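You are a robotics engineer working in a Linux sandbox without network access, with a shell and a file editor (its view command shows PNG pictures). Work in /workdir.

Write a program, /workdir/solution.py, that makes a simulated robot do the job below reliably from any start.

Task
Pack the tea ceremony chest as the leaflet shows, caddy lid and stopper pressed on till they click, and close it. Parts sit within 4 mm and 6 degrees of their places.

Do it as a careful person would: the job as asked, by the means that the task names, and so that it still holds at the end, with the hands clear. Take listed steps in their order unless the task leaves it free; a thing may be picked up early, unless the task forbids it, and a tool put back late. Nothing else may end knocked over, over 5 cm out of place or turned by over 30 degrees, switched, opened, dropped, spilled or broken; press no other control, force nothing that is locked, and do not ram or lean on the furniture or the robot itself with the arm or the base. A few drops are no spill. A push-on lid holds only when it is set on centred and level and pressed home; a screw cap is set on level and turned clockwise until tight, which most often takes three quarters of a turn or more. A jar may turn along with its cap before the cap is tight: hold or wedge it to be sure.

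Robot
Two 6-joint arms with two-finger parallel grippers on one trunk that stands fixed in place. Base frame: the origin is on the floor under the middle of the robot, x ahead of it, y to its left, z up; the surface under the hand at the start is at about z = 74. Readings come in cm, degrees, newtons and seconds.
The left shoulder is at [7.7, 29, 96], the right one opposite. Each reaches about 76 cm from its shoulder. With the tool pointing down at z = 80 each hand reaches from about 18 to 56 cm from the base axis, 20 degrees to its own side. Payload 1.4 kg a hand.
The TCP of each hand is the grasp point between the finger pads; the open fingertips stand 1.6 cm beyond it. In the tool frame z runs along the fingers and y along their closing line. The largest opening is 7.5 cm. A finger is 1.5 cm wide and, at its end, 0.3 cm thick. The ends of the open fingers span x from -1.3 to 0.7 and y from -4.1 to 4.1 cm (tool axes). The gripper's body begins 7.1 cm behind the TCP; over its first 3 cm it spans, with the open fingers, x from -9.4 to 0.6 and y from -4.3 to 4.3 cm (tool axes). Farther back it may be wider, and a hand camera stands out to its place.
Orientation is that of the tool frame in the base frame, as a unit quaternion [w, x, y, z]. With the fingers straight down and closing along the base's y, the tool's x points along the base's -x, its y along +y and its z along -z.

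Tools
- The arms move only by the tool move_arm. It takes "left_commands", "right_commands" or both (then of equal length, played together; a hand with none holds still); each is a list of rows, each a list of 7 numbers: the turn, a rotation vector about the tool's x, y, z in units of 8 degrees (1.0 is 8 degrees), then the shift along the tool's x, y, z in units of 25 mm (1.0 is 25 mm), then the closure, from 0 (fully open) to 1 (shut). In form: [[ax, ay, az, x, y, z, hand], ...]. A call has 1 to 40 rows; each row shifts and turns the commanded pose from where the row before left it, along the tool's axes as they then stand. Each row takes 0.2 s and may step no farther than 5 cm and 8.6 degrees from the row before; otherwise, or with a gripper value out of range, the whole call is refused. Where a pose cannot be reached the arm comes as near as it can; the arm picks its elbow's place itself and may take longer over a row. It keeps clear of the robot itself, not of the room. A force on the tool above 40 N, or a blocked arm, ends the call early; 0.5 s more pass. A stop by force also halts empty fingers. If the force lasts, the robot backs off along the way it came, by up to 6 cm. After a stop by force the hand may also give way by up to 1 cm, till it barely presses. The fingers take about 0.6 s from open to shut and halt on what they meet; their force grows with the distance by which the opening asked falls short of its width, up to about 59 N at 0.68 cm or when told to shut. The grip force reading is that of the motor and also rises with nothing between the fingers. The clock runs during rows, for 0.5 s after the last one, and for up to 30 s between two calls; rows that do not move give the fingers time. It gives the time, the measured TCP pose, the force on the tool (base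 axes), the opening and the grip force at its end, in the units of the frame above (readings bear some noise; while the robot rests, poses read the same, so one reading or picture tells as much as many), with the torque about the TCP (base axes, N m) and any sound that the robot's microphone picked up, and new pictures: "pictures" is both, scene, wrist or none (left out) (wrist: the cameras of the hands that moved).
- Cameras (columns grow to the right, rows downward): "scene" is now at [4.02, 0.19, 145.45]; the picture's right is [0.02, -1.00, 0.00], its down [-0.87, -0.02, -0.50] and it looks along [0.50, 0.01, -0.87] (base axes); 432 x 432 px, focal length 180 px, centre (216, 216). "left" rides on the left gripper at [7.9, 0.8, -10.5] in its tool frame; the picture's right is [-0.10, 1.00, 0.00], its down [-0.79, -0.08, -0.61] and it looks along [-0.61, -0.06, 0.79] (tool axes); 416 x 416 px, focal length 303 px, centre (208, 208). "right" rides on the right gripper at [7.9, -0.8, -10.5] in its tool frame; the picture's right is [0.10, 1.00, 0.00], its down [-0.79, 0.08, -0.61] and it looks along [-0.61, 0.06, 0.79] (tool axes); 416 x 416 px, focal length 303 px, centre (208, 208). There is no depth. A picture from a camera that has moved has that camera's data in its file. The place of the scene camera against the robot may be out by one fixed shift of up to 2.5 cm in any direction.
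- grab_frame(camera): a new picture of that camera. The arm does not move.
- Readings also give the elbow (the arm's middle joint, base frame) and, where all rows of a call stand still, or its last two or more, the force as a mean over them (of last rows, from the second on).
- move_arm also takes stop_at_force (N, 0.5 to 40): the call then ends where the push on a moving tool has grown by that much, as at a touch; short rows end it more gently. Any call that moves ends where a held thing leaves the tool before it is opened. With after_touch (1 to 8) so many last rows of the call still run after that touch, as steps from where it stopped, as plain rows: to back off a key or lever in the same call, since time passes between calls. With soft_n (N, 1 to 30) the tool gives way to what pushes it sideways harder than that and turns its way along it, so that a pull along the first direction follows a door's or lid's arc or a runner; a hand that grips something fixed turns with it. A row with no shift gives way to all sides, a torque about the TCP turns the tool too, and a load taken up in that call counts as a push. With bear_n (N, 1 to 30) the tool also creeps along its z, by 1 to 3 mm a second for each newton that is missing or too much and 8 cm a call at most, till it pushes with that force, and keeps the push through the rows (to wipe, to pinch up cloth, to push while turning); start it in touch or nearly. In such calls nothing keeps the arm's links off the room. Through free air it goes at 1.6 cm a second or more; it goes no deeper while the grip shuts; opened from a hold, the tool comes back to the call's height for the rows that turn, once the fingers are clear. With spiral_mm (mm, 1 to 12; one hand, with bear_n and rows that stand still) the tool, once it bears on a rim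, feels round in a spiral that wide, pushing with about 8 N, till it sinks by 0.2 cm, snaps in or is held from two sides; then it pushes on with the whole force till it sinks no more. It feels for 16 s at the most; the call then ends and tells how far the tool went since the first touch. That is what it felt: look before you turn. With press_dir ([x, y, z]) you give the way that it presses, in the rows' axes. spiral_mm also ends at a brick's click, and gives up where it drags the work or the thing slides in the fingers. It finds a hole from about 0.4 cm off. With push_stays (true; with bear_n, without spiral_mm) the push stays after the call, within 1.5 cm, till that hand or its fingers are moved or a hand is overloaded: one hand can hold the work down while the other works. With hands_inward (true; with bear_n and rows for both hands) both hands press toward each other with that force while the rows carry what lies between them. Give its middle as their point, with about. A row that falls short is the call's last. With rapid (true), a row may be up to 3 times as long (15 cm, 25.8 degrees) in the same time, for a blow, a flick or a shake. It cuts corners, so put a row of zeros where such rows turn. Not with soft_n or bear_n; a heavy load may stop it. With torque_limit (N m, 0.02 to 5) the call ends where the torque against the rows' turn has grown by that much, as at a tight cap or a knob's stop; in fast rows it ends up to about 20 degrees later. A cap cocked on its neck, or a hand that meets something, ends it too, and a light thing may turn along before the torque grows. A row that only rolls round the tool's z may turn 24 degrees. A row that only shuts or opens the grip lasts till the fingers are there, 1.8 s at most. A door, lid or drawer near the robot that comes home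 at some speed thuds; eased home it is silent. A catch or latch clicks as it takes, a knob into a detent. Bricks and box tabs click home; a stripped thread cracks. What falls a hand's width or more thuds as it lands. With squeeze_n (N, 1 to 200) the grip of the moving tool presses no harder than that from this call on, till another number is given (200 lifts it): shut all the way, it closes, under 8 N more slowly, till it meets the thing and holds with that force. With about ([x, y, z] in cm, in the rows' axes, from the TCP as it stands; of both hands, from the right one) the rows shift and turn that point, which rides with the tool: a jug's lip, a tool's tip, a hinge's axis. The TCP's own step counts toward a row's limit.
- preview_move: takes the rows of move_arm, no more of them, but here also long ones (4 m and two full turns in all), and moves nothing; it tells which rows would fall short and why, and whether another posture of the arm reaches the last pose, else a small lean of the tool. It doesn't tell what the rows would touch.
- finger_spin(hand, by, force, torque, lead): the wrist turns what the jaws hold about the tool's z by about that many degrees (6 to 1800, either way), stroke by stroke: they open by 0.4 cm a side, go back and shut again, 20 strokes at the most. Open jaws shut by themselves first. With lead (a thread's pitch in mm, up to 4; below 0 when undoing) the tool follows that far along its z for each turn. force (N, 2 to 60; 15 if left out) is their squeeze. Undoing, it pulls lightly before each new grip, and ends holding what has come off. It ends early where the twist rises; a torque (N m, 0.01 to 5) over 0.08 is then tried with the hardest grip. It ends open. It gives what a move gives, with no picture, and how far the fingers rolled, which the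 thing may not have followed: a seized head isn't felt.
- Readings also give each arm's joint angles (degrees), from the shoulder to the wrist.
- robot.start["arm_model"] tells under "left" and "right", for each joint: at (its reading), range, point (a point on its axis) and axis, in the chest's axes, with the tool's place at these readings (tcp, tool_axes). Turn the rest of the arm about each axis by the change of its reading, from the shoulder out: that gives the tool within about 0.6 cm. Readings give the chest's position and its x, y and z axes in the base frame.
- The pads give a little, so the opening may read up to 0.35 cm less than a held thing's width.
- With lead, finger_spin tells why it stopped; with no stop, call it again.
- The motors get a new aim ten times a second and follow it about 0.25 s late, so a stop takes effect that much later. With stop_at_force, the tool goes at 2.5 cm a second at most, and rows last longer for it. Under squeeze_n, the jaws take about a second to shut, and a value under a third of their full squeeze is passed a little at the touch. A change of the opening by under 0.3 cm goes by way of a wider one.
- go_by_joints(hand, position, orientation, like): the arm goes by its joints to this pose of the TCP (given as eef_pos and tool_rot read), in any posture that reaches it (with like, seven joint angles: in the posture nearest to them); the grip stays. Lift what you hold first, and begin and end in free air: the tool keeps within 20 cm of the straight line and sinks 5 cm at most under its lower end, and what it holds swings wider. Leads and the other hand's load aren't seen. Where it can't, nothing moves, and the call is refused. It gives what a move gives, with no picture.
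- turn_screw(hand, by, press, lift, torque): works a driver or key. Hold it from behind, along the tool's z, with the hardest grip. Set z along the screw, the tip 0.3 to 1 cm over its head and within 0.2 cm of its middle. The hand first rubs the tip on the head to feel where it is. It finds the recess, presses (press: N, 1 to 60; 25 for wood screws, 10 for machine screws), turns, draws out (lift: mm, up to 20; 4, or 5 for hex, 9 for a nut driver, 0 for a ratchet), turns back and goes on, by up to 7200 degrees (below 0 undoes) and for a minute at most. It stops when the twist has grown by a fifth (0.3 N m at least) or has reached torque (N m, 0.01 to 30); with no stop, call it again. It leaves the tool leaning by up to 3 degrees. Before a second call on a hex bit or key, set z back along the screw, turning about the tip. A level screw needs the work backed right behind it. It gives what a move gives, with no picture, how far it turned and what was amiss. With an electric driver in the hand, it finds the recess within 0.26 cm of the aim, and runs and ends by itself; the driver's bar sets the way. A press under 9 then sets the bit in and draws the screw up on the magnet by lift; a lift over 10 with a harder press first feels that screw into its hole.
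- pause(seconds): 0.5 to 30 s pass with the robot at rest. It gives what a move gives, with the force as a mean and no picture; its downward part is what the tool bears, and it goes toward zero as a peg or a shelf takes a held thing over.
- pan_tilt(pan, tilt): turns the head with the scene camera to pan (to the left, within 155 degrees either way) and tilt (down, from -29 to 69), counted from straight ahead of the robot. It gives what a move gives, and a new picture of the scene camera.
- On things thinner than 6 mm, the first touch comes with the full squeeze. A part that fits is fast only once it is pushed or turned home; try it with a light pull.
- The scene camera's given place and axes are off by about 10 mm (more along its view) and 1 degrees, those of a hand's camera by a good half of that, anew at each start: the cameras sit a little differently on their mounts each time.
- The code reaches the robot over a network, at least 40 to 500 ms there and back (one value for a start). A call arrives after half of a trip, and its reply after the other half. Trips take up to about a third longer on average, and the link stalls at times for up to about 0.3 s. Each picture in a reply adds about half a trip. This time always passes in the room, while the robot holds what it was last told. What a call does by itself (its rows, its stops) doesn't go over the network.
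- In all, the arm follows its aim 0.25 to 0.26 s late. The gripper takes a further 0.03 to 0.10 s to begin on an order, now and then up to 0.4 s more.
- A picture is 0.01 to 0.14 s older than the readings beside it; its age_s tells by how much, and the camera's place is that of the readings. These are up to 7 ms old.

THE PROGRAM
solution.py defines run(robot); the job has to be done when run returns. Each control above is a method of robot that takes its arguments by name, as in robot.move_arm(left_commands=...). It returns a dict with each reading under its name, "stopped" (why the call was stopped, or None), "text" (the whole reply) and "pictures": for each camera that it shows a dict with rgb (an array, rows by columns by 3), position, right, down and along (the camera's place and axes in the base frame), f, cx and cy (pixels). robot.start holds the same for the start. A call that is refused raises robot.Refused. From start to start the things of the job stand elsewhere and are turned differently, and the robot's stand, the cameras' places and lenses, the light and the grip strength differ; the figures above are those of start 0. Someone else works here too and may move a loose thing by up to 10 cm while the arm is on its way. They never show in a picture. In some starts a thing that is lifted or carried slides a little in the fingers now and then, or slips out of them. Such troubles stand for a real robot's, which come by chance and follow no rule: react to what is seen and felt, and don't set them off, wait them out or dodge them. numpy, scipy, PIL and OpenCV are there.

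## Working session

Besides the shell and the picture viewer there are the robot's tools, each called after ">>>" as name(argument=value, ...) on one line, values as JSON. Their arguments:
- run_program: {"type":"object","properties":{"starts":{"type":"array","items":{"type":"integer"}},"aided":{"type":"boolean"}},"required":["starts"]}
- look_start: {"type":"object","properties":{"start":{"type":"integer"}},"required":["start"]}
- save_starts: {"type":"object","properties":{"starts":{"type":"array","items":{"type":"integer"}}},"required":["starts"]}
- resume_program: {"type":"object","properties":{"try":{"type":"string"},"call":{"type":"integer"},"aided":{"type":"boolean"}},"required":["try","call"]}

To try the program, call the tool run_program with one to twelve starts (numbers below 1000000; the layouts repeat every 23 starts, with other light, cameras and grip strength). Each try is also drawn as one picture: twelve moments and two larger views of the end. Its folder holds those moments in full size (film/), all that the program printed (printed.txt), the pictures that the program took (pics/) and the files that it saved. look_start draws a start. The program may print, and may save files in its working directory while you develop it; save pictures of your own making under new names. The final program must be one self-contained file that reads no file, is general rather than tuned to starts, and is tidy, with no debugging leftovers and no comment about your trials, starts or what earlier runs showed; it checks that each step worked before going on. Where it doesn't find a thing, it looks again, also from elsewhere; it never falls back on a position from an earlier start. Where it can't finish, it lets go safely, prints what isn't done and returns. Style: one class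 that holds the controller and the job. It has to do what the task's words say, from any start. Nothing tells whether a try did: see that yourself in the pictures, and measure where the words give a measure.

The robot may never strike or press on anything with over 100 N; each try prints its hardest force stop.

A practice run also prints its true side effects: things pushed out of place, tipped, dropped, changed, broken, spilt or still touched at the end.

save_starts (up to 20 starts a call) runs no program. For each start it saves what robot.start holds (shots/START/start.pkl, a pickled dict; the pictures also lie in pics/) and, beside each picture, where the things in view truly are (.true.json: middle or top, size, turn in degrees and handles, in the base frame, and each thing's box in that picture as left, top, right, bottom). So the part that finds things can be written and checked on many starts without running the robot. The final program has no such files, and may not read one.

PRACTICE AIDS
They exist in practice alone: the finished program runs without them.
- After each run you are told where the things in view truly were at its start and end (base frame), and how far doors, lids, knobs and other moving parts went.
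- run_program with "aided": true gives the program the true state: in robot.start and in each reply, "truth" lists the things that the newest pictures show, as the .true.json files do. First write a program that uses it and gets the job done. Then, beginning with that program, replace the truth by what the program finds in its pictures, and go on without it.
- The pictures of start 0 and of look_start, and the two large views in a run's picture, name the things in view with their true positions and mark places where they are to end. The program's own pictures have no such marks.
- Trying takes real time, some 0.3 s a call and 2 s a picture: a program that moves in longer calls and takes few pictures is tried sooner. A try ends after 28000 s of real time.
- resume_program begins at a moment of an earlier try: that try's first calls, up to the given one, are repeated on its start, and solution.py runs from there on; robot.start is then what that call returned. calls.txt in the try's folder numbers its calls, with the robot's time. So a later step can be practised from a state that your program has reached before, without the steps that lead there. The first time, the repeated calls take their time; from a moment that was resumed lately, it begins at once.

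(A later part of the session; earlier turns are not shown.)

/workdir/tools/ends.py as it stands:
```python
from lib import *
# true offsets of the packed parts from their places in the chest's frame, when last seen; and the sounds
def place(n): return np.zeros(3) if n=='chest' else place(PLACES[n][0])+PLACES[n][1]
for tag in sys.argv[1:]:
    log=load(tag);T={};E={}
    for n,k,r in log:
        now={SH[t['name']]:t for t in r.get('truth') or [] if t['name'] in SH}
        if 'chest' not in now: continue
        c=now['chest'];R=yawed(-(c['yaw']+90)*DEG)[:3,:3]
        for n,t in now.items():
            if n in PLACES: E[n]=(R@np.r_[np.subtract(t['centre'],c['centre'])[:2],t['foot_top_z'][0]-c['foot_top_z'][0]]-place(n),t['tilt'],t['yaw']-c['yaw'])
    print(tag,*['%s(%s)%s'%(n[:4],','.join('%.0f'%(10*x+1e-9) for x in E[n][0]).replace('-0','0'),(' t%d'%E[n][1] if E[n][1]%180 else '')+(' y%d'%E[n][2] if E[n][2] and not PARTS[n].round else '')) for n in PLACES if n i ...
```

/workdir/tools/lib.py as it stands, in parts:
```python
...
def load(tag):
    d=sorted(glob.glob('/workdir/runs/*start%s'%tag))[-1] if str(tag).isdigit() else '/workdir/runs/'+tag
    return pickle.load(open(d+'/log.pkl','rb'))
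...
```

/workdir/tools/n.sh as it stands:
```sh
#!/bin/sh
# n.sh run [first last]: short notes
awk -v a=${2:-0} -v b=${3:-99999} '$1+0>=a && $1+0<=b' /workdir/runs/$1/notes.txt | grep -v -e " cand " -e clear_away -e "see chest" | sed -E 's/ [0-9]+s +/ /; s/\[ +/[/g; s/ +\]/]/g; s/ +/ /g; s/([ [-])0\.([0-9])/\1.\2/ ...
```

>>> run_program(starts=[2,6,8,9,11,19], aided=true)

```text
start 2: the program ran to its end; ended at 1008 s after 577 calls; force stops 0; side effects: none; picture: runs/021_start2/film.png
truly, at the start (base frame, cm): tea chest middle [53.0, 2.0, 79.3], turned -90.0 degrees; matcha bowl middle [51.3, -17.5, 77.8], turned -90.0 degrees; purple pad middle [31.9, -27.4, 75.4], turned 138.0 degrees; red caddy middle [43.9, -31.4, 76.6], turned 148.0 degrees; black tube middle [59.1, -39.4, 76.5], turned 101.0 degrees; bamboo whisk middle [41.9, -24.7, 78.4], turned 21.0 degrees; blue sweets jar middle [55.7, -25.9, 77.5], turned 77.0 degrees; pink holder middle [32.0, 26.6, 77.0], turned -1.0 degrees; linen roll middle [28.5, -18.9, 78.0], turned 17.0 degrees; upper tier middle [53.0, 27.2, 76.6], turned -90.0 degrees; scoop case middle [38.5, 33.2, 75.8], turned 74.0 degrees; folded hand fan middle [25.6, 26.6, 74.9], turned 85.0 degrees; chest lid middle [35.0, 2.0, 76.3], turned -90.0 degrees; caddy lid middle [41.5, -39.4, 75.0], turned -33.0 degrees; straw stopper middle [35.8, -22.3, 76.1], turned -92.0 degrees; green work board middle [44.5, 2.0, 74.9], turned -90.0 degrees
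truly, at the end (base frame, cm): tea chest middle [39.5, -1.1, 79.3], turned -91.0 degrees; upper tier middle [39.5, -1.2, 84.6], turned 89.0 degrees; scoop case middle [38.5, 33.2, 75.8], turned 74.0 degrees; folded hand fan middle [25.6, 26.6, 74.9], turned 85.0 degrees; chest lid middle [35.5, 55.8, 75.3], turned 45.0 degrees; green work board middle [44.5, 2.0, 74.9], turned -90.0 degrees
Trying again: the fan lies where no grip brings it to its place
Trying again: an arm was stopped on its way
Trying again: an arm was stopped on its way
Trying again: an arm was stopped on its way
Trying again: an arm was stopped on its way
Trying again: an arm was stopped on its way
Trying again: an arm was stopped on its way
Trying again: an arm was stopped on its way
on.py", line 1999, in persist
    raise RuntimeError("the %s could not be brought to its place" % name)
RuntimeError: the fan could not be brought to its place

calls 578 real 1606 cpu 190

start 6: the program ran to its end; ended at 1252 s after 694 calls; force stops 0; side effects: none; picture: runs/021_start6/film.png
truly, at the start (base frame, cm): tea chest middle [58.0, -3.0, 79.3], turned -90.0 degrees; matcha bowl middle [45.0, -43.1, 76.8], turned -175.0 degrees; purple pad middle [74.7, -43.2, 74.4], turned -30.0 degrees; red caddy middle [32.8, -19.0, 76.6], turned -10.0 degrees; black tube middle [61.0, -36.6, 77.5], turned -28.0 degrees; bamboo whisk middle [56.6, -22.7, 78.4], turned 67.0 degrees; blue sweets jar middle [47.0, -18.3, 77.5], turned 131.0 degrees; pink holder middle [30.5, 23.5, 76.0], turned -127.0 degrees; linen roll middle [57.2, -43.4, 77.0], turned 148.0 degrees; upper tier middle [58.0, 22.2, 76.6], turned -90.0 degrees; scoop case middle [46.4, 27.4, 75.8], turned 85.0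 degrees; folded hand fan middle [40.8, 18.3, 75.8], turned -80.0 degrees; chest lid middle [40.0, -3.0, 76.3], turned -90.0 degrees; caddy lid middle [45.8, -28.0, 76.0], turned -90.0 degrees; straw stopper middle [34.2, -25.0, 76.1], turned -85.0 degrees; green work board middle [49.5, -3.0, 74.9], turned -90.0 degrees
truly, at the end (base frame, cm): tea chest middle [48.7, 1.0, 79.3], turned -104.0 degrees; matcha bowl middle [49.9, 6.0, 78.4], turned -140.0 degrees; purple pad middle [49.9, 6.0, 77.6], turned 41.0 degrees; red caddy middle [49.9, 6.1, 79.7], turned 54.0 degrees; black tube middle [50.3, -6.2, 78.1], turned -44.0 degrees; bamboo whisk middle [50.4, -6.2, 79.4], turned 64.0 degrees; blue sweets jar middle [43.7, -5.0, 78.1], turned 87.0 degrees; pink holder middle [44.3, 0.2, 77.6], turned -81.0 degrees; linen roll middle [44.4, 0.2, 79.0], turned -109.0 degrees; upper tier middle [58.3, 22.9, 76.6], turned -91.0 degrees; scoop case middle [46.4, 27.4, 75.8], turned 85.0 degrees; folded hand fan middle [40.8, 18.3, 75.8], turned -80.0 degrees; chest lid middle [34.5, -57.0, 75.3], turned 135.0 degrees; caddy lid middle [49.9, 6.1, 81.8], turned -46.0 degrees; straw stopper middle [43.7, -5.0, 81.0], turned -70.0 degrees; green work board middle [49.5, -3.0, 74.9], turned -90.0 degrees
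Trying again: the chest is not where it was
Trying again: the tier lies where no grip brings it to its place
Trying again: the tier lies where no grip brings it to its place
Trying again: the tier lies where no grip brings it to its place
Trying again: the tier lies where no grip brings it to its place
Trying again: the tier lies where no grip brings it to its place
Trying again: the tier lies where no grip brings it to its place
Trying again: the tier lies where no grip brings it to its place
Trying again: the tier lies where no grip brings it to its place
n.py", line 1999, in persist
    raise RuntimeError("the %s could not be brought to its place" % name)
RuntimeError: the tier could not be brought to its place

calls 695 real 1963 cpu 184

start 8: the program ran to its end; ended at 181 s after 50 calls; force stops 0; side effects: none; picture: runs/021_start8/film.png
truly, at the start (base frame, cm): tea chest middle [53.0, -3.0, 79.3], turned -90.0 degrees; matcha bowl middle [50.2, -22.8, 77.8], turned 83.0 degrees; purple pad middle [49.5, -42.1, 74.4], turned -56.0 degrees; red caddy middle [32.6, -25.0, 76.6], turned -76.0 degrees; black tube middle [66.6, -36.6, 76.0], turned 83.0 degrees; bamboo whisk middle [34.7, -35.0, 78.4], turned 159.0 degrees; blue sweets jar middle [39.2, -42.5, 76.5], turned -172.0 degrees; pink holder middle [51.5, 14.0, 77.0], turned -21.0 degrees; linen roll middle [46.5, -34.7, 78.0], turned -158.0 degrees; upper tier middle [56.9, 30.2, 76.6], turned 9.0 degrees; scoop case middle [40.5, 24.5, 75.8], turned -90.0 degrees; folded hand fan middle [37.1, 30.5, 75.8], turned 90.0 degrees; chest lid middle [35.0, -3.0, 76.3], turned -90.0 degrees; caddy lid middle [27.0, -41.7, 75.5], turned 1.0 degrees; straw stopper middle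 [38.9, -30.4, 76.1], turned 119.0 degrees; green work board middle [44.5, -3.0, 74.9], turned -90.0 degrees
truly, at the end (base frame, cm): tea chest middle [53.0, -3.0, 79.3], turned -90.0 degrees; matcha bowl middle [50.2, -22.8, 77.8], turned 83.0 degrees; purple pad middle [49.5, -42.1, 74.4], turned -56.0 degrees; red caddy middle [32.6, -25.0, 76.6], turned -76.0 degrees; black tube middle [66.6, -36.6, 76.0], turned 83.0 degrees; bamboo whisk middle [34.7, -35.0, 78.4], turned 159.0 degrees; blue sweets jar middle [39.2, -42.5, 76.5], turned -172.0 degrees; pink holder middle [51.5, 14.0, 77.0], turned -21.0 degrees; linen roll middle [46.5, -34.7, 78.0], turned -158.0 degrees; upper tier middle [56.9, 30.2, 76.6], turned 9.0 degrees; scoop case middle [40.5, 24.5, 75.8], turned -90.0 degrees; folded hand fan middle [37.1, 30.5, 75.8], turned 90.0 degrees; chest lid middle [35.0, -3.0, 76.3], turned -90.0 degrees; caddy lid middle [27.0, -41.7, 75.5], turned 1.0 degrees; straw stopper middle [38.9, -30.4, 76.1], turned 119.0 degrees; green work board middle [44.5, -3.0, 74.9], turned -90.0 degrees
^^^^^^^^^^
  File "solution.py", line 1481, in search
    raise RuntimeError("the %s is nowhere to be seen" % name)
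RuntimeError: the cap is nowhere to be seen

calls 51 real 357 cpu 69

start 9: the program ran to its end; ended at 209 s after 59 calls; force stops 0; side effects: none; picture: runs/021_start9/film.png
truly, at the start (base frame, cm): tea chest middle [52.8, -2.2, 79.3], turned -91.0 degrees; matcha bowl middle [50.9, -21.7, 77.8], turned -91.0 degrees; red caddy middle [39.3, -26.2, 76.6], turned 41.0 degrees; black tube middle [57.7, -42.0, 76.5], turned 27.0 degrees; bamboo whisk middle [47.2, -44.6, 77.4], turned -102.0 degrees; blue sweets jar middle [25.1, -27.9, 77.0], turned 165.0 degrees; linen roll middle [39.7, -39.9, 77.0], turned 173.0 degrees; upper tier middle [46.3, 29.7, 76.6], turned 81.0 degrees; scoop case middle [28.6, 24.8, 75.8], turned 81.0 degrees; folded hand fan middle [33.2, 24.0, 75.8], turned -91.0 degrees; chest lid middle [34.8, -2.0, 76.3], turned -91.0 degrees; caddy lid middle [39.3, -33.6, 76.0], turned 171.0 degrees; green work board middle [44.3, -2.1, 74.9], turned -91.0 degrees
truly, at the end (base frame, cm): tea chest middle [52.8, -2.2, 79.3], turned -91.0 degrees; matcha bowl middle [50.9, -21.7, 77.8], turned -91.0 degrees; purple pad middle [54.2, -33.3, 75.4], turned 90.0 degrees; red caddy middle [39.3, -26.2, 76.6], turned 41.0 degrees; black tube middle [57.7, -42.0, 76.5], turned 27.0 degrees; bamboo whisk middle [47.2, -44.6, 77.4], turned -102.0 degrees; blue sweets jar middle [25.1, -27.9, 77.0], turned 165.0 degrees; pink holder middle [58.9, 23.6, 77.0], turned 112.0 degrees; linen roll middle [39.7, -39.9, 77.0], turned 173.0 degrees; upper tier middle [46.3, 29.7, 76.6], turned 81.0 degrees; scoop case middle [28.6, 24.8, 75.8], turned 81.0 degrees; folded hand fan middle [33.2, 24.0, 75.8], turned -91.0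 degrees; chest lid middle [34.8, -2.0, 76.3], turned -91.0 degrees; caddy lid middle [39.3, -33.6, 76.0], turned 171.0 degrees; green work board middle [44.3, -2.1, 74.9], turned -91.0 degrees
^^^^^^^^^^
  File "solution.py", line 1481, in search
    raise RuntimeError("the %s is nowhere to be seen" % name)
RuntimeError: the cap is nowhere to be seen

calls 60 real 426 cpu 100

start 11: the program ran to its end; ended at 646 s after 439 calls; force stops 0; side effects: cha roll is still touched; picture: runs/021_start11/film.png
truly, at the start (base frame, cm): tea chest middle [53.0, 2.0, 79.3], turned -90.0 degrees; matcha bowl middle [50.1, -17.5, 77.8], turned 106.0 degrees; purple pad middle [45.6, -40.9, 74.4], turned 66.0 degrees; red caddy middle [63.1, -27.1, 76.1], turned 46.0 degrees; black tube middle [31.5, -26.8, 77.5], turned 132.0 degrees; bamboo whisk middle [53.2, -41.5, 77.4], turned -123.0 degrees; blue sweets jar middle [38.8, -16.4, 77.5], turned -100.0 degrees; pink holder middle [38.2, 24.3, 77.0], turned -147.0 degrees; linen roll middle [25.2, -26.1, 77.0], turned 70.0 degrees; upper tier middle [53.0, 27.2, 76.6], turned -90.0 degrees; scoop case middle [38.8, 37.2, 75.8], turned 99.0 degrees; folded hand fan middle [30.1, 30.9, 75.8], turned -100.0 degrees; chest lid middle [35.0, 2.0, 76.3], turned -90.0 degrees; caddy lid middle [30.0, -36.1, 75.7], turned 139.0 degrees; straw stopper middle [43.8, -34.9, 76.1], turned 135.0 degrees; green work board middle [44.5, 2.0, 74.9], turned -90.0 degrees
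truly, at the end (base frame, cm): tea chest middle [40.0, 1.0, 79.3], turned -93.0 degrees; matcha bowl middle [40.2, 6.1, 78.4], turned 136.0 degrees; red caddy middle [40.3, 6.1, 79.7], turned 68.0 degrees; black tube middle [42.9, -5.7, 78.1], turned 140.0 degrees; bamboo whisk middle [43.0, -5.6, 79.4], turned -79.0 degrees; blue sweets jar middle [36.2, -5.7, 78.1], turned -142.0 degrees; pink holder middle [35.8, -0.6, 77.6], turned -150.0 degrees; linen roll middle [24.8, -26.1, 81.7], turned 71.0 degrees; upper tier middle [53.0, 27.2, 76.6], turned -90.0 degrees; scoop case middle [38.8, 37.2, 75.8], turned 99.0 degrees; folded hand fan middle [30.1, 30.9, 75.8], turned -100.0 degrees; chest lid middle [51.6, 55.9, 75.3], turned 45.0 degrees; caddy lid middle [30.0, -36.1, 75.7], turned 139.0 degrees; straw stopper middle [36.2, -5.7, 81.0], turned -177.0 degrees; green work board middle [44.5, 2.0, 74.9], turned -90.0 degrees; tea ceremony chest leaflet middle [76.2, 3.0, 87.3], turned -93.0 degrees
Trying again: an arm was stopped on its way
Trying again: an arm was stopped on its way
Trying again: an arm was stopped on its way
Trying again: an arm was stopped on its way
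Trying again: an arm was stopped on its way
Trying again: an arm was stopped on its way
Trying again: an arm was stopped on its way
Trying again: an arm was stopped on its way
.py", line 1999, in persist
    raise RuntimeError("the %s could not be brought to its place" % name)
RuntimeError: the linen could not be brought to its place

calls 440 real 1104 cpu 107

start 19: the program ran to its end; ended at 1122 s after 811 calls; force stops 0; side effects: none; picture: runs/021_start19/film.png
truly, at the start (base frame, cm): tea chest middle [53.0, 2.0, 79.3], turned -90.0 degrees; matcha bowl middle [60.7, -38.7, 76.8], turned -40.0 degrees; purple pad middle [57.3, -27.4, 75.4], turned -179.0 degrees; red caddy middle [33.7, -23.4, 76.6], turned 32.0 degrees; black tube middle [34.7, -38.2, 76.5], turned -48.0 degrees; bamboo whisk middle [25.7, -34.8, 77.4], turned -102.0 degrees; blue sweets jar middle [55.2, -17.9, 77.5], turned 180.0 degrees; pink holder middle [28.0, 24.7, 77.0], turned -166.0 degrees; linen roll middle [45.7, -17.1, 78.0], turned 163.0 degrees; upper tier middle [53.0, 27.2, 76.6], turned -90.0 degrees; scoop case middle [40.5, 29.5, 75.8], turned -90.0 degrees; folded hand fan middle [33.0, 28.0, 75.8], turned -90.0 degrees; chest lid middle [35.0, 2.0, 76.3], turned -90.0 degrees; caddy lid middle [48.5, -41.0, 75.0], turned 113.0 degrees; straw stopper middle [47.8, -13.8, 76.1], turned -80.0 degrees; green work board middle [44.5, 2.0, 74.9], turned -90.0 degrees
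truly, at the end (base frame, cm): tea chest middle [39.7, -0.9, 79.3], turned -89.0 degrees; upper tier middle [39.7, -1.0, 84.6], turned -89.0 degrees; chest lid middle [39.7, -1.0, 86.9], turned -89.0 degrees; green work board middle [44.5, 2.0, 74.9], turned -90.0 degrees
Trying again: an arm was stopped on its way
Trying again: the linen is not where it was
calls 812 real 2060 cpu 153
```

```bash
cd /workdir/tools && python ends.py 021_start19 021_start2 021_start6; for s in 19 2 11; do echo S$s; ./n.sh 021_start$s | grep -e "SITS.*False" -e ERR -e "ODD {'[^h]" -e REFUSED -e rake| head -9 | cut -c1-330 ; done; python - <<'E'
from lib import *
for t in ('021_start2','021_start11','021_start19'):
    L=load(t);i=next(i for i,(n,k,r) in enumerate(L) if r.get('stopped') or any('reach' in a for a in r))
    for j in (i-1,i,i+1):
        r=L[j][2];h='left' if 'left_commands' in L[i][1] else 'right';print(t,j,L[j][0],len(L[j][1].get(h+'_commands',[])),r.get(h+'_eef_pos'),r.get(h+'_joint angles'))
E
```

```text
021_start19 tube(1,0,0) bowl(1,-1,0) hold(0,1,0) jar(0,0,0) stop(0,0,0) pad(1,0,0) whis(1,0,0) cadd(-1,-2,0) line(0,1,0) cap(-1,-2,0) tier(0,-1,0) fan(1,0,-1) case(2,0,-1) lid(0,-1,1) ['snap', 'snap']
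021_start2 tube(-1,0,0) bowl(0,-1,0) hold(1,-1,0) jar(0,-2,0) stop(0,-2,0) pad(1,-1,0) whis(0,1,0) cadd(0,-1,0) line(0,-1,0) cap(0,-1,0) tier(0,-1,0) y180 fan(-108,275,-97) t90 y176 case(-52,343,-87) y165 lid(-50,568,-115) y136 ['snap', 'snap']
021_start6 tube(0,0,0) bowl(0,-1,0) hold(-1,0,0) jar(-1,0,0) stop(-1,0,0) pad(0,-1,0) whis(1,0,0) cadd(-1,0,0) line(0,0,0) cap(-1,0,0) tier(40,236,-80) y13 fan(-83,149,-87) y24 case(-122,251,-87) y189 lid(3,-597,-115) y239 ['snap', 'snap']
S19
310 ODD {'right hand out of reach, approached as far as the arm can': "row 4 (row 4: the arm would meet the robot's body; short by 2.0 cm and 1.0 degrees)"}
310 ERR set_down an arm was stopped on its way
409 ERR pick the linen is not where it was
507 SITS cap False bel [.11 .14 -0.] t2.3 TRUE [0. 0. 0.] t0
589 SITS tier False bel [.05 -.03 .31] t0.3 y-.0 TRUE [.1 -0. -.05] t0 y0
719 SITS case False bel [.06 .3 .33] t2.4 y-.1 TRUE [.11 .34 -.02] t2 y0
S2
564 rake fan
564 ERR rake the fan lies where no grip brings it to its place
565 ODD {'left hand out of reach, approached as far as the arm can': "row 15 (row 15: the arm would meet the robot's body; short by .7 cm and 1.0 degrees)"}
565 ERR watch an arm was stopped on its way
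567 ODD {'left hand out of reach, approached as far as the arm can': "row 1 (row 1: the arm would meet the robot's body; short by .4 cm and 1.0 degrees)"}
567 ERR watch an arm was stopped on its way
569 ODD {'left hand out of reach, approached as far as the arm can': "row 1 (row 1: the arm would meet the robot's body; short by .4 cm and 1.0 degrees)"}
569 ERR watch an arm was stopped on its way
571 ODD {'left hand out of reach, approached as far as the arm can': "row 1 (row 1: the arm would meet the robot's body; short by .3 cm and 1.0 degrees)"}
S11
310 SITS pad False bel [.28 .13 -.27] t0.8 TRUE [.09 .11 0.] t0
421 ODD {'right hand out of reach, approached as far as the arm can': "row 13 (row 13: the arm would meet the robot's body; short by 1.7 cm and 2.0 degrees)"}
421 ERR pick an arm was stopped on its way
433 ODD {'right hand out of reach, approached as far as the arm can': "row 1 (row 1: the arm would meet the robot's body; short by .4 cm and .0 degrees)"}
433 ERR set_down an arm was stopped on its way
434 ODD {'right hand out of reach, approached as far as the arm can': "row 1 (row 1: the arm would meet the robot's body; short by .4 cm and .0 degrees)"}
434 ERR recover an arm was stopped on its way
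435 ODD {'right hand out of reach, approached as far as the arm can': "row 1 (row 1: the arm would meet the robot's body; short by .7 cm and .0 degrees)"}
435 ERR recover an arm was stopped on its way
021_start2 564 grab_frame 0 None None
021_start2 565 move_arm 19 [17.22, 28.29, 95.41] [8.7, -37.7, 0.0, 134.7, 71.6, 88.1, -7.2]
021_start2 566 go_by_joints 0 [17.24, 28.21, 95.41] [8.8, -37.6, 0.0, 134.7, 71.6, 88.0, -7.0]
021_start11 420 grab_frame 0 None None
021_start11 421 move_arm 17 [25.46, -25.24, 86.72] [14.5, -14.4, 0.0, 142.7, 37.4, 91.8, 3.4]
021_start11 422 move_arm 5 [25.06, -25.33, 88.8] [14.5, -17.1, 0.0, 139.4, 43.8, 91.7, 3.3]
021_start19 309 grab_frame 0 None None
021_start19 310 move_arm 21 [23.78, -34.76, 87.52] [-14.6, -23.1, 0.0, 146.6, 39.4, 86.8, -13.9]
021_start19 311 move_arm 8 [23.73, -34.64, 94.74] [-14.3, -26.9, 0.0, 132.0, 57.6, 86.9, -13.5]
```

```bash
cd /workdir; wc -l src/*.py; cat src/a_geom.py
```

```text
   334 src/a_geom.py
    51 src/b_parts.py
    37 src/c_colour.py
   187 src/c_vision.py
   241 src/c_where.py
   103 src/d_paths.py
   176 src/d_plans.py
    28 src/e_class.py
   107 src/f_belief.py
   218 src/f_seeing.py
   171 src/g_motion.py
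    89 src/h_plan.py
   239 src/i_handle.py
   131 src/y_job.py
    71 src/z_dev.py
  2183 total
"""Pack the tea ceremony chest as its leaflet shows.

Lengths are in cm and angles in radians; a pose is a 4 x 4 matrix.  A part's own frame has its
origin in the middle of its underside, z up, and y along its long side.
"""
from contextlib import suppress
from functools import lru_cache
from types import SimpleNamespace as Record

import cv2
import numpy as np
from scipy.spatial.distance import cdist

DEG = np.pi / 180
UP = np.array([0.0, 0.0, 1.0])
TABLE = 74.0


# ---------------------------------------------------------------------------------- poses

def pose(at=(0, 0, 0), turn=(0, 0, 0)):
    """The pose with this origin and this rotation vector."""
    T = np.eye(4)
    T[:3, :3] = cv2.Rodrigues(np.array(turn, float))[0]
    T[:3, 3] = at
    return T


def yawed(angle, at=(0, 0, 0)):
    return pose(at, (0, 0, angle))


def nudge(twist):
    """The pose that belongs to six numbers: a shift and a rotation vector."""
    return pose(twist[:3], twist[3:])


def twist_of(T):
    return np.r_[T[:3, 3], cv2.Rodrigues(T[:3, :3].copy())[0].ravel()]


def inverse(T):
    return np.linalg.inv(T)


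def shifted(T, by):
    return pose(by) @ T


def placed(T, at):
    return shifted(T, at - T[:3, 3])


def apply(T, points):
    """Points carried by a pose, or by each pose of a stack."""
    return points @ np.swapaxes(T[..., :3, :3], -1, -2) + (T[..., None, :3, 3] if T.ndim > 2 else T[:3, 3])


def adjoint(T):
    """The matrix that takes a small twist from the frame T to the frame that T is given in."""
    R = T[:3, :3]
    return np.block([[R, np.cross(T[:3, 3], R.T).T], [np.zeros((3, 3)), R]])


def norm(v):
    return np.linalg.norm(v, axis=-1)


def unit(v):
    return v / np.maximum(norm(v), 1e-9)[..., None]


def wrap(angle):
    return (angle + np.pi) % (2 * np.pi) - np.pi


@lru_cache(None)
def directions(count):
    """Unit vectors spread evenly over the sphere."""
    z, angle = np.linspace(1, -1, count), np.arange(count) * 2.399963
    return np.c_[np.sqrt(1 - z * z) * np.cos(angle), np.sqrt(1 - z * z) * np.sin(angle), z]


def yaw_of(T):
    return np.arctan2(-T[..., 0, 1], T[..., 1, 1])


def tilt_of(T):
    return np.arccos(np.clip(T[..., 2, 2], -1, 1))


def swung(T, old, new):
    """T turned about its own origin by the least turn that takes the direction old to new."""
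    axis = np.cross(old, new)
    return placed(pose(turn=unit(axis) * np.arctan2(norm(axis), np.dot(old, new))) @ T, T[:3, 3])


# ----------------------------------------------------------------------------------- arms

SIDE = {"left": 1, "right": -1}
OTHER = {"left": "right", "right": "left"}
JOINT_LOW = np.array([-148, -88, 25, -88, 2, -118]) * DEG
JOINT_HIGH = np.array([173, 118, 175, 88, 178, 118]) * DEG
WRIST = np.array([-4.4, 0.0, -16.63])
LINK_MASS = np.array([0.0, 1.4, 1.0, 0.45, 0.4, 0.75])

# Cuts through a finger in tool axes: z, back x, front x, inner y and outer y (from the pad).
FINGER = np.array([
    [1.58, 0.05, 0.54, 0.00, 0.12],
    [1.35, -0.42, 0.71, 0.00, 0.24],
    [0.20, -1.54, 0.71, 0.00, 0.45],
    [-1.0, -2.52, 0.72, 0.04, 0.65],
    [-1.7, -3.19, 0.73, 0.09, 0.84],
    [-2.3, -3.70, 0.73, 0.12, 1.11],
    [-3.5, -4.71, 0.74, 0.18, 1.60],
    [-4.8, -6.02, 0.75, 0.26, 2.13],
    [-5.7, -7.30, 0.75, 0.30, 2.50],
    [-7.1, -9.40, 0.75, 0.35, 2.60]])

RAIL = np.array([[x, y, z] for x in (-9.4, 0.75) for y in (-4.6, 4.6) for z in (-7.0, -10.0)])

# Balls (x, y, z, radius) that cover the rest of a hand: its rail, its motor and its camera.
HAND_BALLS = np.array(
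    [[x, y, -8.4, 1.6] for x in (-8.0, -5.6, -3.2, -0.8) for y in (-3, -1, 1, 3)]
    + [[-4.4, 0, z, 3.4] for z in (-11.5, -14.0, -16.6)]
    + [[x, 0, -10.5, 1.0] for x in (1.5, 3.0, 4.5, 6.0)] + [[7.9, 0, -10.5, 1.7]])


def shoulder(hand):
    return np.array([6.0, 30.0 * SIDE[hand], 96.0])


def aim(at, heading, pitch, roll=0.0):
    """A tool pose: fingers down, leaned by pitch towards the heading, the camera trailing."""
    return yawed(heading, at) @ pose(turn=(roll, 0, 0)) @ pose(turn=(0, np.pi - pitch, 0))


def forward(hand, q):
    """Tool pose, points on the joint axes, and each joint's twist in the base frame."""
    s = SIDE[hand]
    points = shoulder(hand) + [[0, 0, 0], [2, 0, 0], [2, 0, 26.4], [-4, 0, 50.9], [-4, 0, 58.3], [-4, 0, 58.3]]
    axes = np.array([[0, 0, -s], [0, 1, 0], [0, 1, 0], [0, 1, 0], [-s, 0, 0], [0, 1, 0]], float)
    tool = pose(points[5], (s * np.pi / 2, 0, 0)) @ pose(-WRIST)
    T = np.eye(4)
    for j in range(6):
        step = pose(points[j], axes[j] * q[j])
        step[:3, 3] -= step[:3, :3] @ points[j]
        points[j], axes[j] = apply(T, points[j]), T[:3, :3] @ axes[j]
        T = T @ step
    return T @ tool, points, np.hstack([np.cross(points, axes), axes]).T


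def joints_for(hand, T):
    """Joint angles for a tool pose or a stack of them; NaN where the arm is too short."""
    s = SIDE[hand]
    R = T[..., :3, :3]
    wrist = T[..., :3, 3] + R @ WRIST - shoulder(hand)
    bearing = np.arctan2(wrist[..., 1], wrist[..., 0])
    cos, sin = np.cos(bearing)[..., None], np.sin(bearing)[..., None]
    out, across = cos * R[..., 0, :] + sin * R[..., 1, :], cos * R[..., 1, :] - sin * R[..., 0, :]
    slope = np.arctan2(out[..., 2], R[..., 2, 2])
    level = np.cos(slope)[..., None] * out - np.sin(slope)[..., None] * R[..., 2, :]
    u, v = norm(wrist[..., :2]) - 2 - 7.4 * np.sin(slope), wrist[..., 2] - 7.4 * np.cos(slope)
    upper, fore = 26.4, np.hypot(6, 24.5)
    with np.errstate(invalid="ignore"):
        bend = np.arccos((u * u + v * v - upper ** 2 - fore ** 2) / (2 * upper * fore))
    lift = np.arctan2(u, v) - np.arctan2(fore * np.sin(bend), upper + fore * np.cos(bend))
    elbow = bend + np.arctan2(6, 24.5)
    return np.stack([-s * bearing, lift, elbow, wrap(slope - lift - elbow),
                     np.arccos(np.clip(-s * across[..., 2], -1, 1)),
                     np.arctan2(s * level[..., 1], level[..., 0])], -1)


def joint_room(q):
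    """How far the joints are from their nearest limit; a nearly straight elbow has little left to give."""
    return np.nan_to_num(np.minimum((q - JOINT_LOW) * [1, 1, 0.5, 1, 1, 1], JOINT_HIGH - q).min(-1), nan=-1.0)


def strains(hand, q, play):
    """What sets each link off its motor's reading: a constant, gear play, and its load's size and side."""
    tool, points, twists = forward(hand, q)
    middles = np.vstack([points[0], (points[1:5] + points[2:]) / 2, apply(tool, np.array([-3.5, 0, -10]))])
    rise = twists[2] + np.outer(middles[:, 1], twists[3]) - np.outer(middles[:, 0], twists[4])
    load = 0.0981 * LINK_MASS @ np.tril(rise)
    side = np.tanh(load / 0.1)
    return np.array([np.ones(6), play * (1 - abs(side)), load, side])


def finger_cuts(opening, side):
    """The corners of one finger, cut by cut."""
    z, back, front, inner, outer = FINGER.T
    corners = [(back, inner), (back, outer), (front, outer), (front, inner)][::side]
    return np.stack([np.c_[x, side * (opening / 2 + y), z] for x, y in corners], 1)


def hand_balls(opening):
    """Balls that cover a whole hand; those along the fingers have no radius."""
    z = np.array([1.55, 1.0, 0.4, -0.3, -1.0, -1.7, -2.4, -3.1, -3.8, -4.5, -5.2, -6.1, -7.1])
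    back, front, inner, outer = (np.interp(-z, -FINGER[:, 0], column) for column in FINGER.T[1:])
    return np.vstack([np.c_[back + t * (front - back), side * (opening / 2 + y), z, 0 * z]
                      for side in (1, -1) for t in (0, 0.5, 1) for y in (inner, outer)] + [HAND_BALLS])


def arm_balls(hand, q, balls):
    """Balls in the base frame that cover an arm's links, and some more that ride on its tool."""
    tool, points, twists = forward(hand, q)
    fore = points[3] - points[2]
    knee = points[2] + 0.172 * fore - 0.203 * np.cross(twists[3:, 2], fore)
    motor = points[4] + 6.9 * SIDE[hand] * twists[3:, 4]
    links = [(points[1], points[2], 9, 4.5), (points[2], knee, 2, 6.5), (knee, points[3], 9, 3.3),
             (points[3], points[3], 1, 4.6), (points[3], points[4], 3, 3.2), (points[3], motor, 4, 3.6), (points[4], motor, 3, 3.3)]
    return np.vstack([np.c_[np.linspace(a, b, count), np.full(count, radius)] for a, b, count, radius in links]
                     + [np.c_[apply(tool, balls[:, :3]), balls[:, 3]]])


# --------------------------------------------------------------------------------- shapes

CELL = 0.025
RIM = 3.0


def loft_edges(rings):
    """Short pieces of the edges of a body that is given as rings of corners.

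    A row holds: the middle, the piece as a vector, the normals of both faces, a rank in 0..1
    for thinning out, and how much colour counts.
    """
    turned = np.roll(rings, -1, 1)
    normals = unit(np.cross(turned[1:] - rings[:-1], rings[1:] - turned[:-1]))
    around = np.concatenate([rings[1:-1], turned[1:-1], normals[:-1], normals[1:]], -1)
    along = np.concatenate([rings[:-1], rings[1:], np.roll(normals, 1, 1), normals], -1)
    lines = np.vstack([around.reshape(-1, 12), along.reshape(-1, 12)])
    lines = lines[norm(lines[:, 6:9] - lines[:, 9:]) > 0.01]
    count = np.ceil(norm(lines[:, 3:6] - lines[:, :3]) / 0.15).astype(int)
    index = np.arange(count.sum()) - np.repeat(np.cumsum(count) - count, count)
    lines, count = np.repeat(lines, count, 0), np.repeat(count, count)
    piece = (lines[:, 3:6] - lines[:, :3]) / count[:, None]
    return np.c_[lines[:, :3] + (index[:, None] + 0.5) * piece, piece, lines[:, 6:],
                 np.arange(len(lines)) * 0.618034 % 1, 0 * count]


def solid(profile, at=(0, 0), stretch=None, gap=-99.0, looks=None):
    """A profile of (radius, height) points swept round a circle.

    With stretch it goes round a rectangle whose half length is the radius plus stretch; gap
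    leaves out the middle of that length.  Looks is another profile to take the visible edges from.
    """
    profile, at = np.array(profile, float), np.r_[at, 0.0]
    sides = 48 if stretch is None else 4
    angle = (np.arange(sides) + 0.5) * 2 * np.pi / sides
    r, z = (np.array(looks or profile) / (1 if stretch is None else np.sqrt(0.5), 1)).T[..., None]
    edges = loft_edges(at + np.stack([r * np.cos(angle), r * np.sin(angle)
                                      + (stretch or 0) * np.sign(np.sin(angle)), z.clip(0.07) + 0 * angle], -1))
    radius, top = profile.max(0)
    inside = np.zeros((int((top + 2 * RIM) / CELL), int((radius + RIM) / CELL)), np.uint8)
    cv2.fillPoly(inside, [np.round((profile + [0, RIM]) / CELL).astype(np.int32)], 1)
    field = CELL * (cv2.distanceTransform(1 - inside, cv2.DIST_L2, 5)
                    - np.maximum(cv2.distanceTransform(inside, cv2.DIST_L2, 5) - 1, 0))
    half = np.array([radius, radius + (stretch or 0), 0])
    return Record(at=at, stretch=stretch, gap=gap, field=field, edges=edges[abs(edges[:, 1]) > gap],
                  low=at - half + UP * profile[:, 1].min(), high=at + half + UP * top)


def solid_distance(body, points):
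    """Signed distance from a solid, good up to RIM."""
    x, y = abs(points[..., 0] - body.at[0]), abs(points[..., 1] - body.at[1])
    r = np.hypot(x, y) if body.stretch is None else np.maximum(x, y - body.stretch)
    row = np.clip((points[..., 2] + RIM) / CELL + 0.5, 0, body.field.shape[0] - 1).astype(int)
    column = np.minimum(r / CELL + 0.5, body.field.shape[1] - 1).astype(int)
    return np.maximum(body.field[row, column], body.gap - y)


def distance(name, T, points):
    """Signed distance of points from a part that has the pose T."""
    shape, local = PARTS[name], apply(inverse(T), points)
    result = norm((abs(local - shape.middle) - shape.high + shape.middle).clip(0))
    near = result < RIM
    result[near] = np.min([solid_distance(body, local[near]) for body in shape.solids], 0)
    return result


def clearance(points, parts):
    """How far points are from the table and from all of some parts."""
    return np.min([points[..., 2] - TABLE] + [distance(name, T, points) for name, T in parts.items()], 0)


def ground(board, points):
    """The height of the table or the board under some points."""
    return TABLE + (abs(apply(inverse(board), points)[..., :2]) < PARTS["board"].high[:2]).all(-1)


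def hides(name, T, points, eye):
    """Which of the points a part hides from the eye."""
    start, result = apply(inverse(T), points), np.zeros(len(points), bool)
    ray = apply(inverse(T), eye) - start + 1e-9
    steps = 0.5 - 0.5 * np.cos(np.linspace(0.1, np.pi - 0.1, 30))
    for body in PARTS[name].solids:
        a, b = (body.low - start) / ray, (body.high - start) / ray
        enter, leave = np.minimum(a, b).max(1).clip(0), np.maximum(a, b).min(1).clip(max=1)
        k = np.flatnonzero((leave > enter + 1e-4) & ~result)
        if len(k):
            t = enter[k, None] + (leave - enter)[k, None] * steps
            result[k] = solid_distance(body, start[k, None] + t[..., None] * ray[k, None]).min(1) < -0.03
    return result


def ring(inner, outer, low, high, **where):
    return solid([(inner, low), (outer, low), (outer, high - 0.01), (outer - 0.01, high), (inner + 0.01, high),
                  (inner, high - 0.01), (inner, low), (outer, low)], **where)


def block(half, low, high, **where):
    return solid([(0, low), (half, low), (half, high), (0, high)], **where)


def patch(colours, middle, size, normal):
    """A piece of a part's surface that has telling colours."""
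    return Record(colours=colours.split(), points=middle + directions(12) * size, normal=np.array(normal))


def ends(under, over, height):
    return [patch(under, (0, 0, 0), (0.9, 0.9, 0), -UP), patch(over, (0, 0, height), (0.9, 0.9, 0), UP)]


def part(colours, *solids, strict=0.25, patches=()):
    """Solids joined into a part; strict tells how much the edges of the first one need its colours."""
    solids[0].edges[:, 13] = strict
    low, high = np.min([s.low for s in solids], 0), np.max([s.high for s in solids], 0)
    points = solids[0].edges[:, :3]
    return Record(colours=colours.split(), patches=patches, solids=solids, edges=np.vstack([s.edges for s in solids]),
                  points=points[solids[0].edges[:, 12] < 240 / len(points)], round=solids[0].stretch is None,
                  low=low, high=high, middle=(low + high) / 2, radius=norm(high - low) / 2)
```

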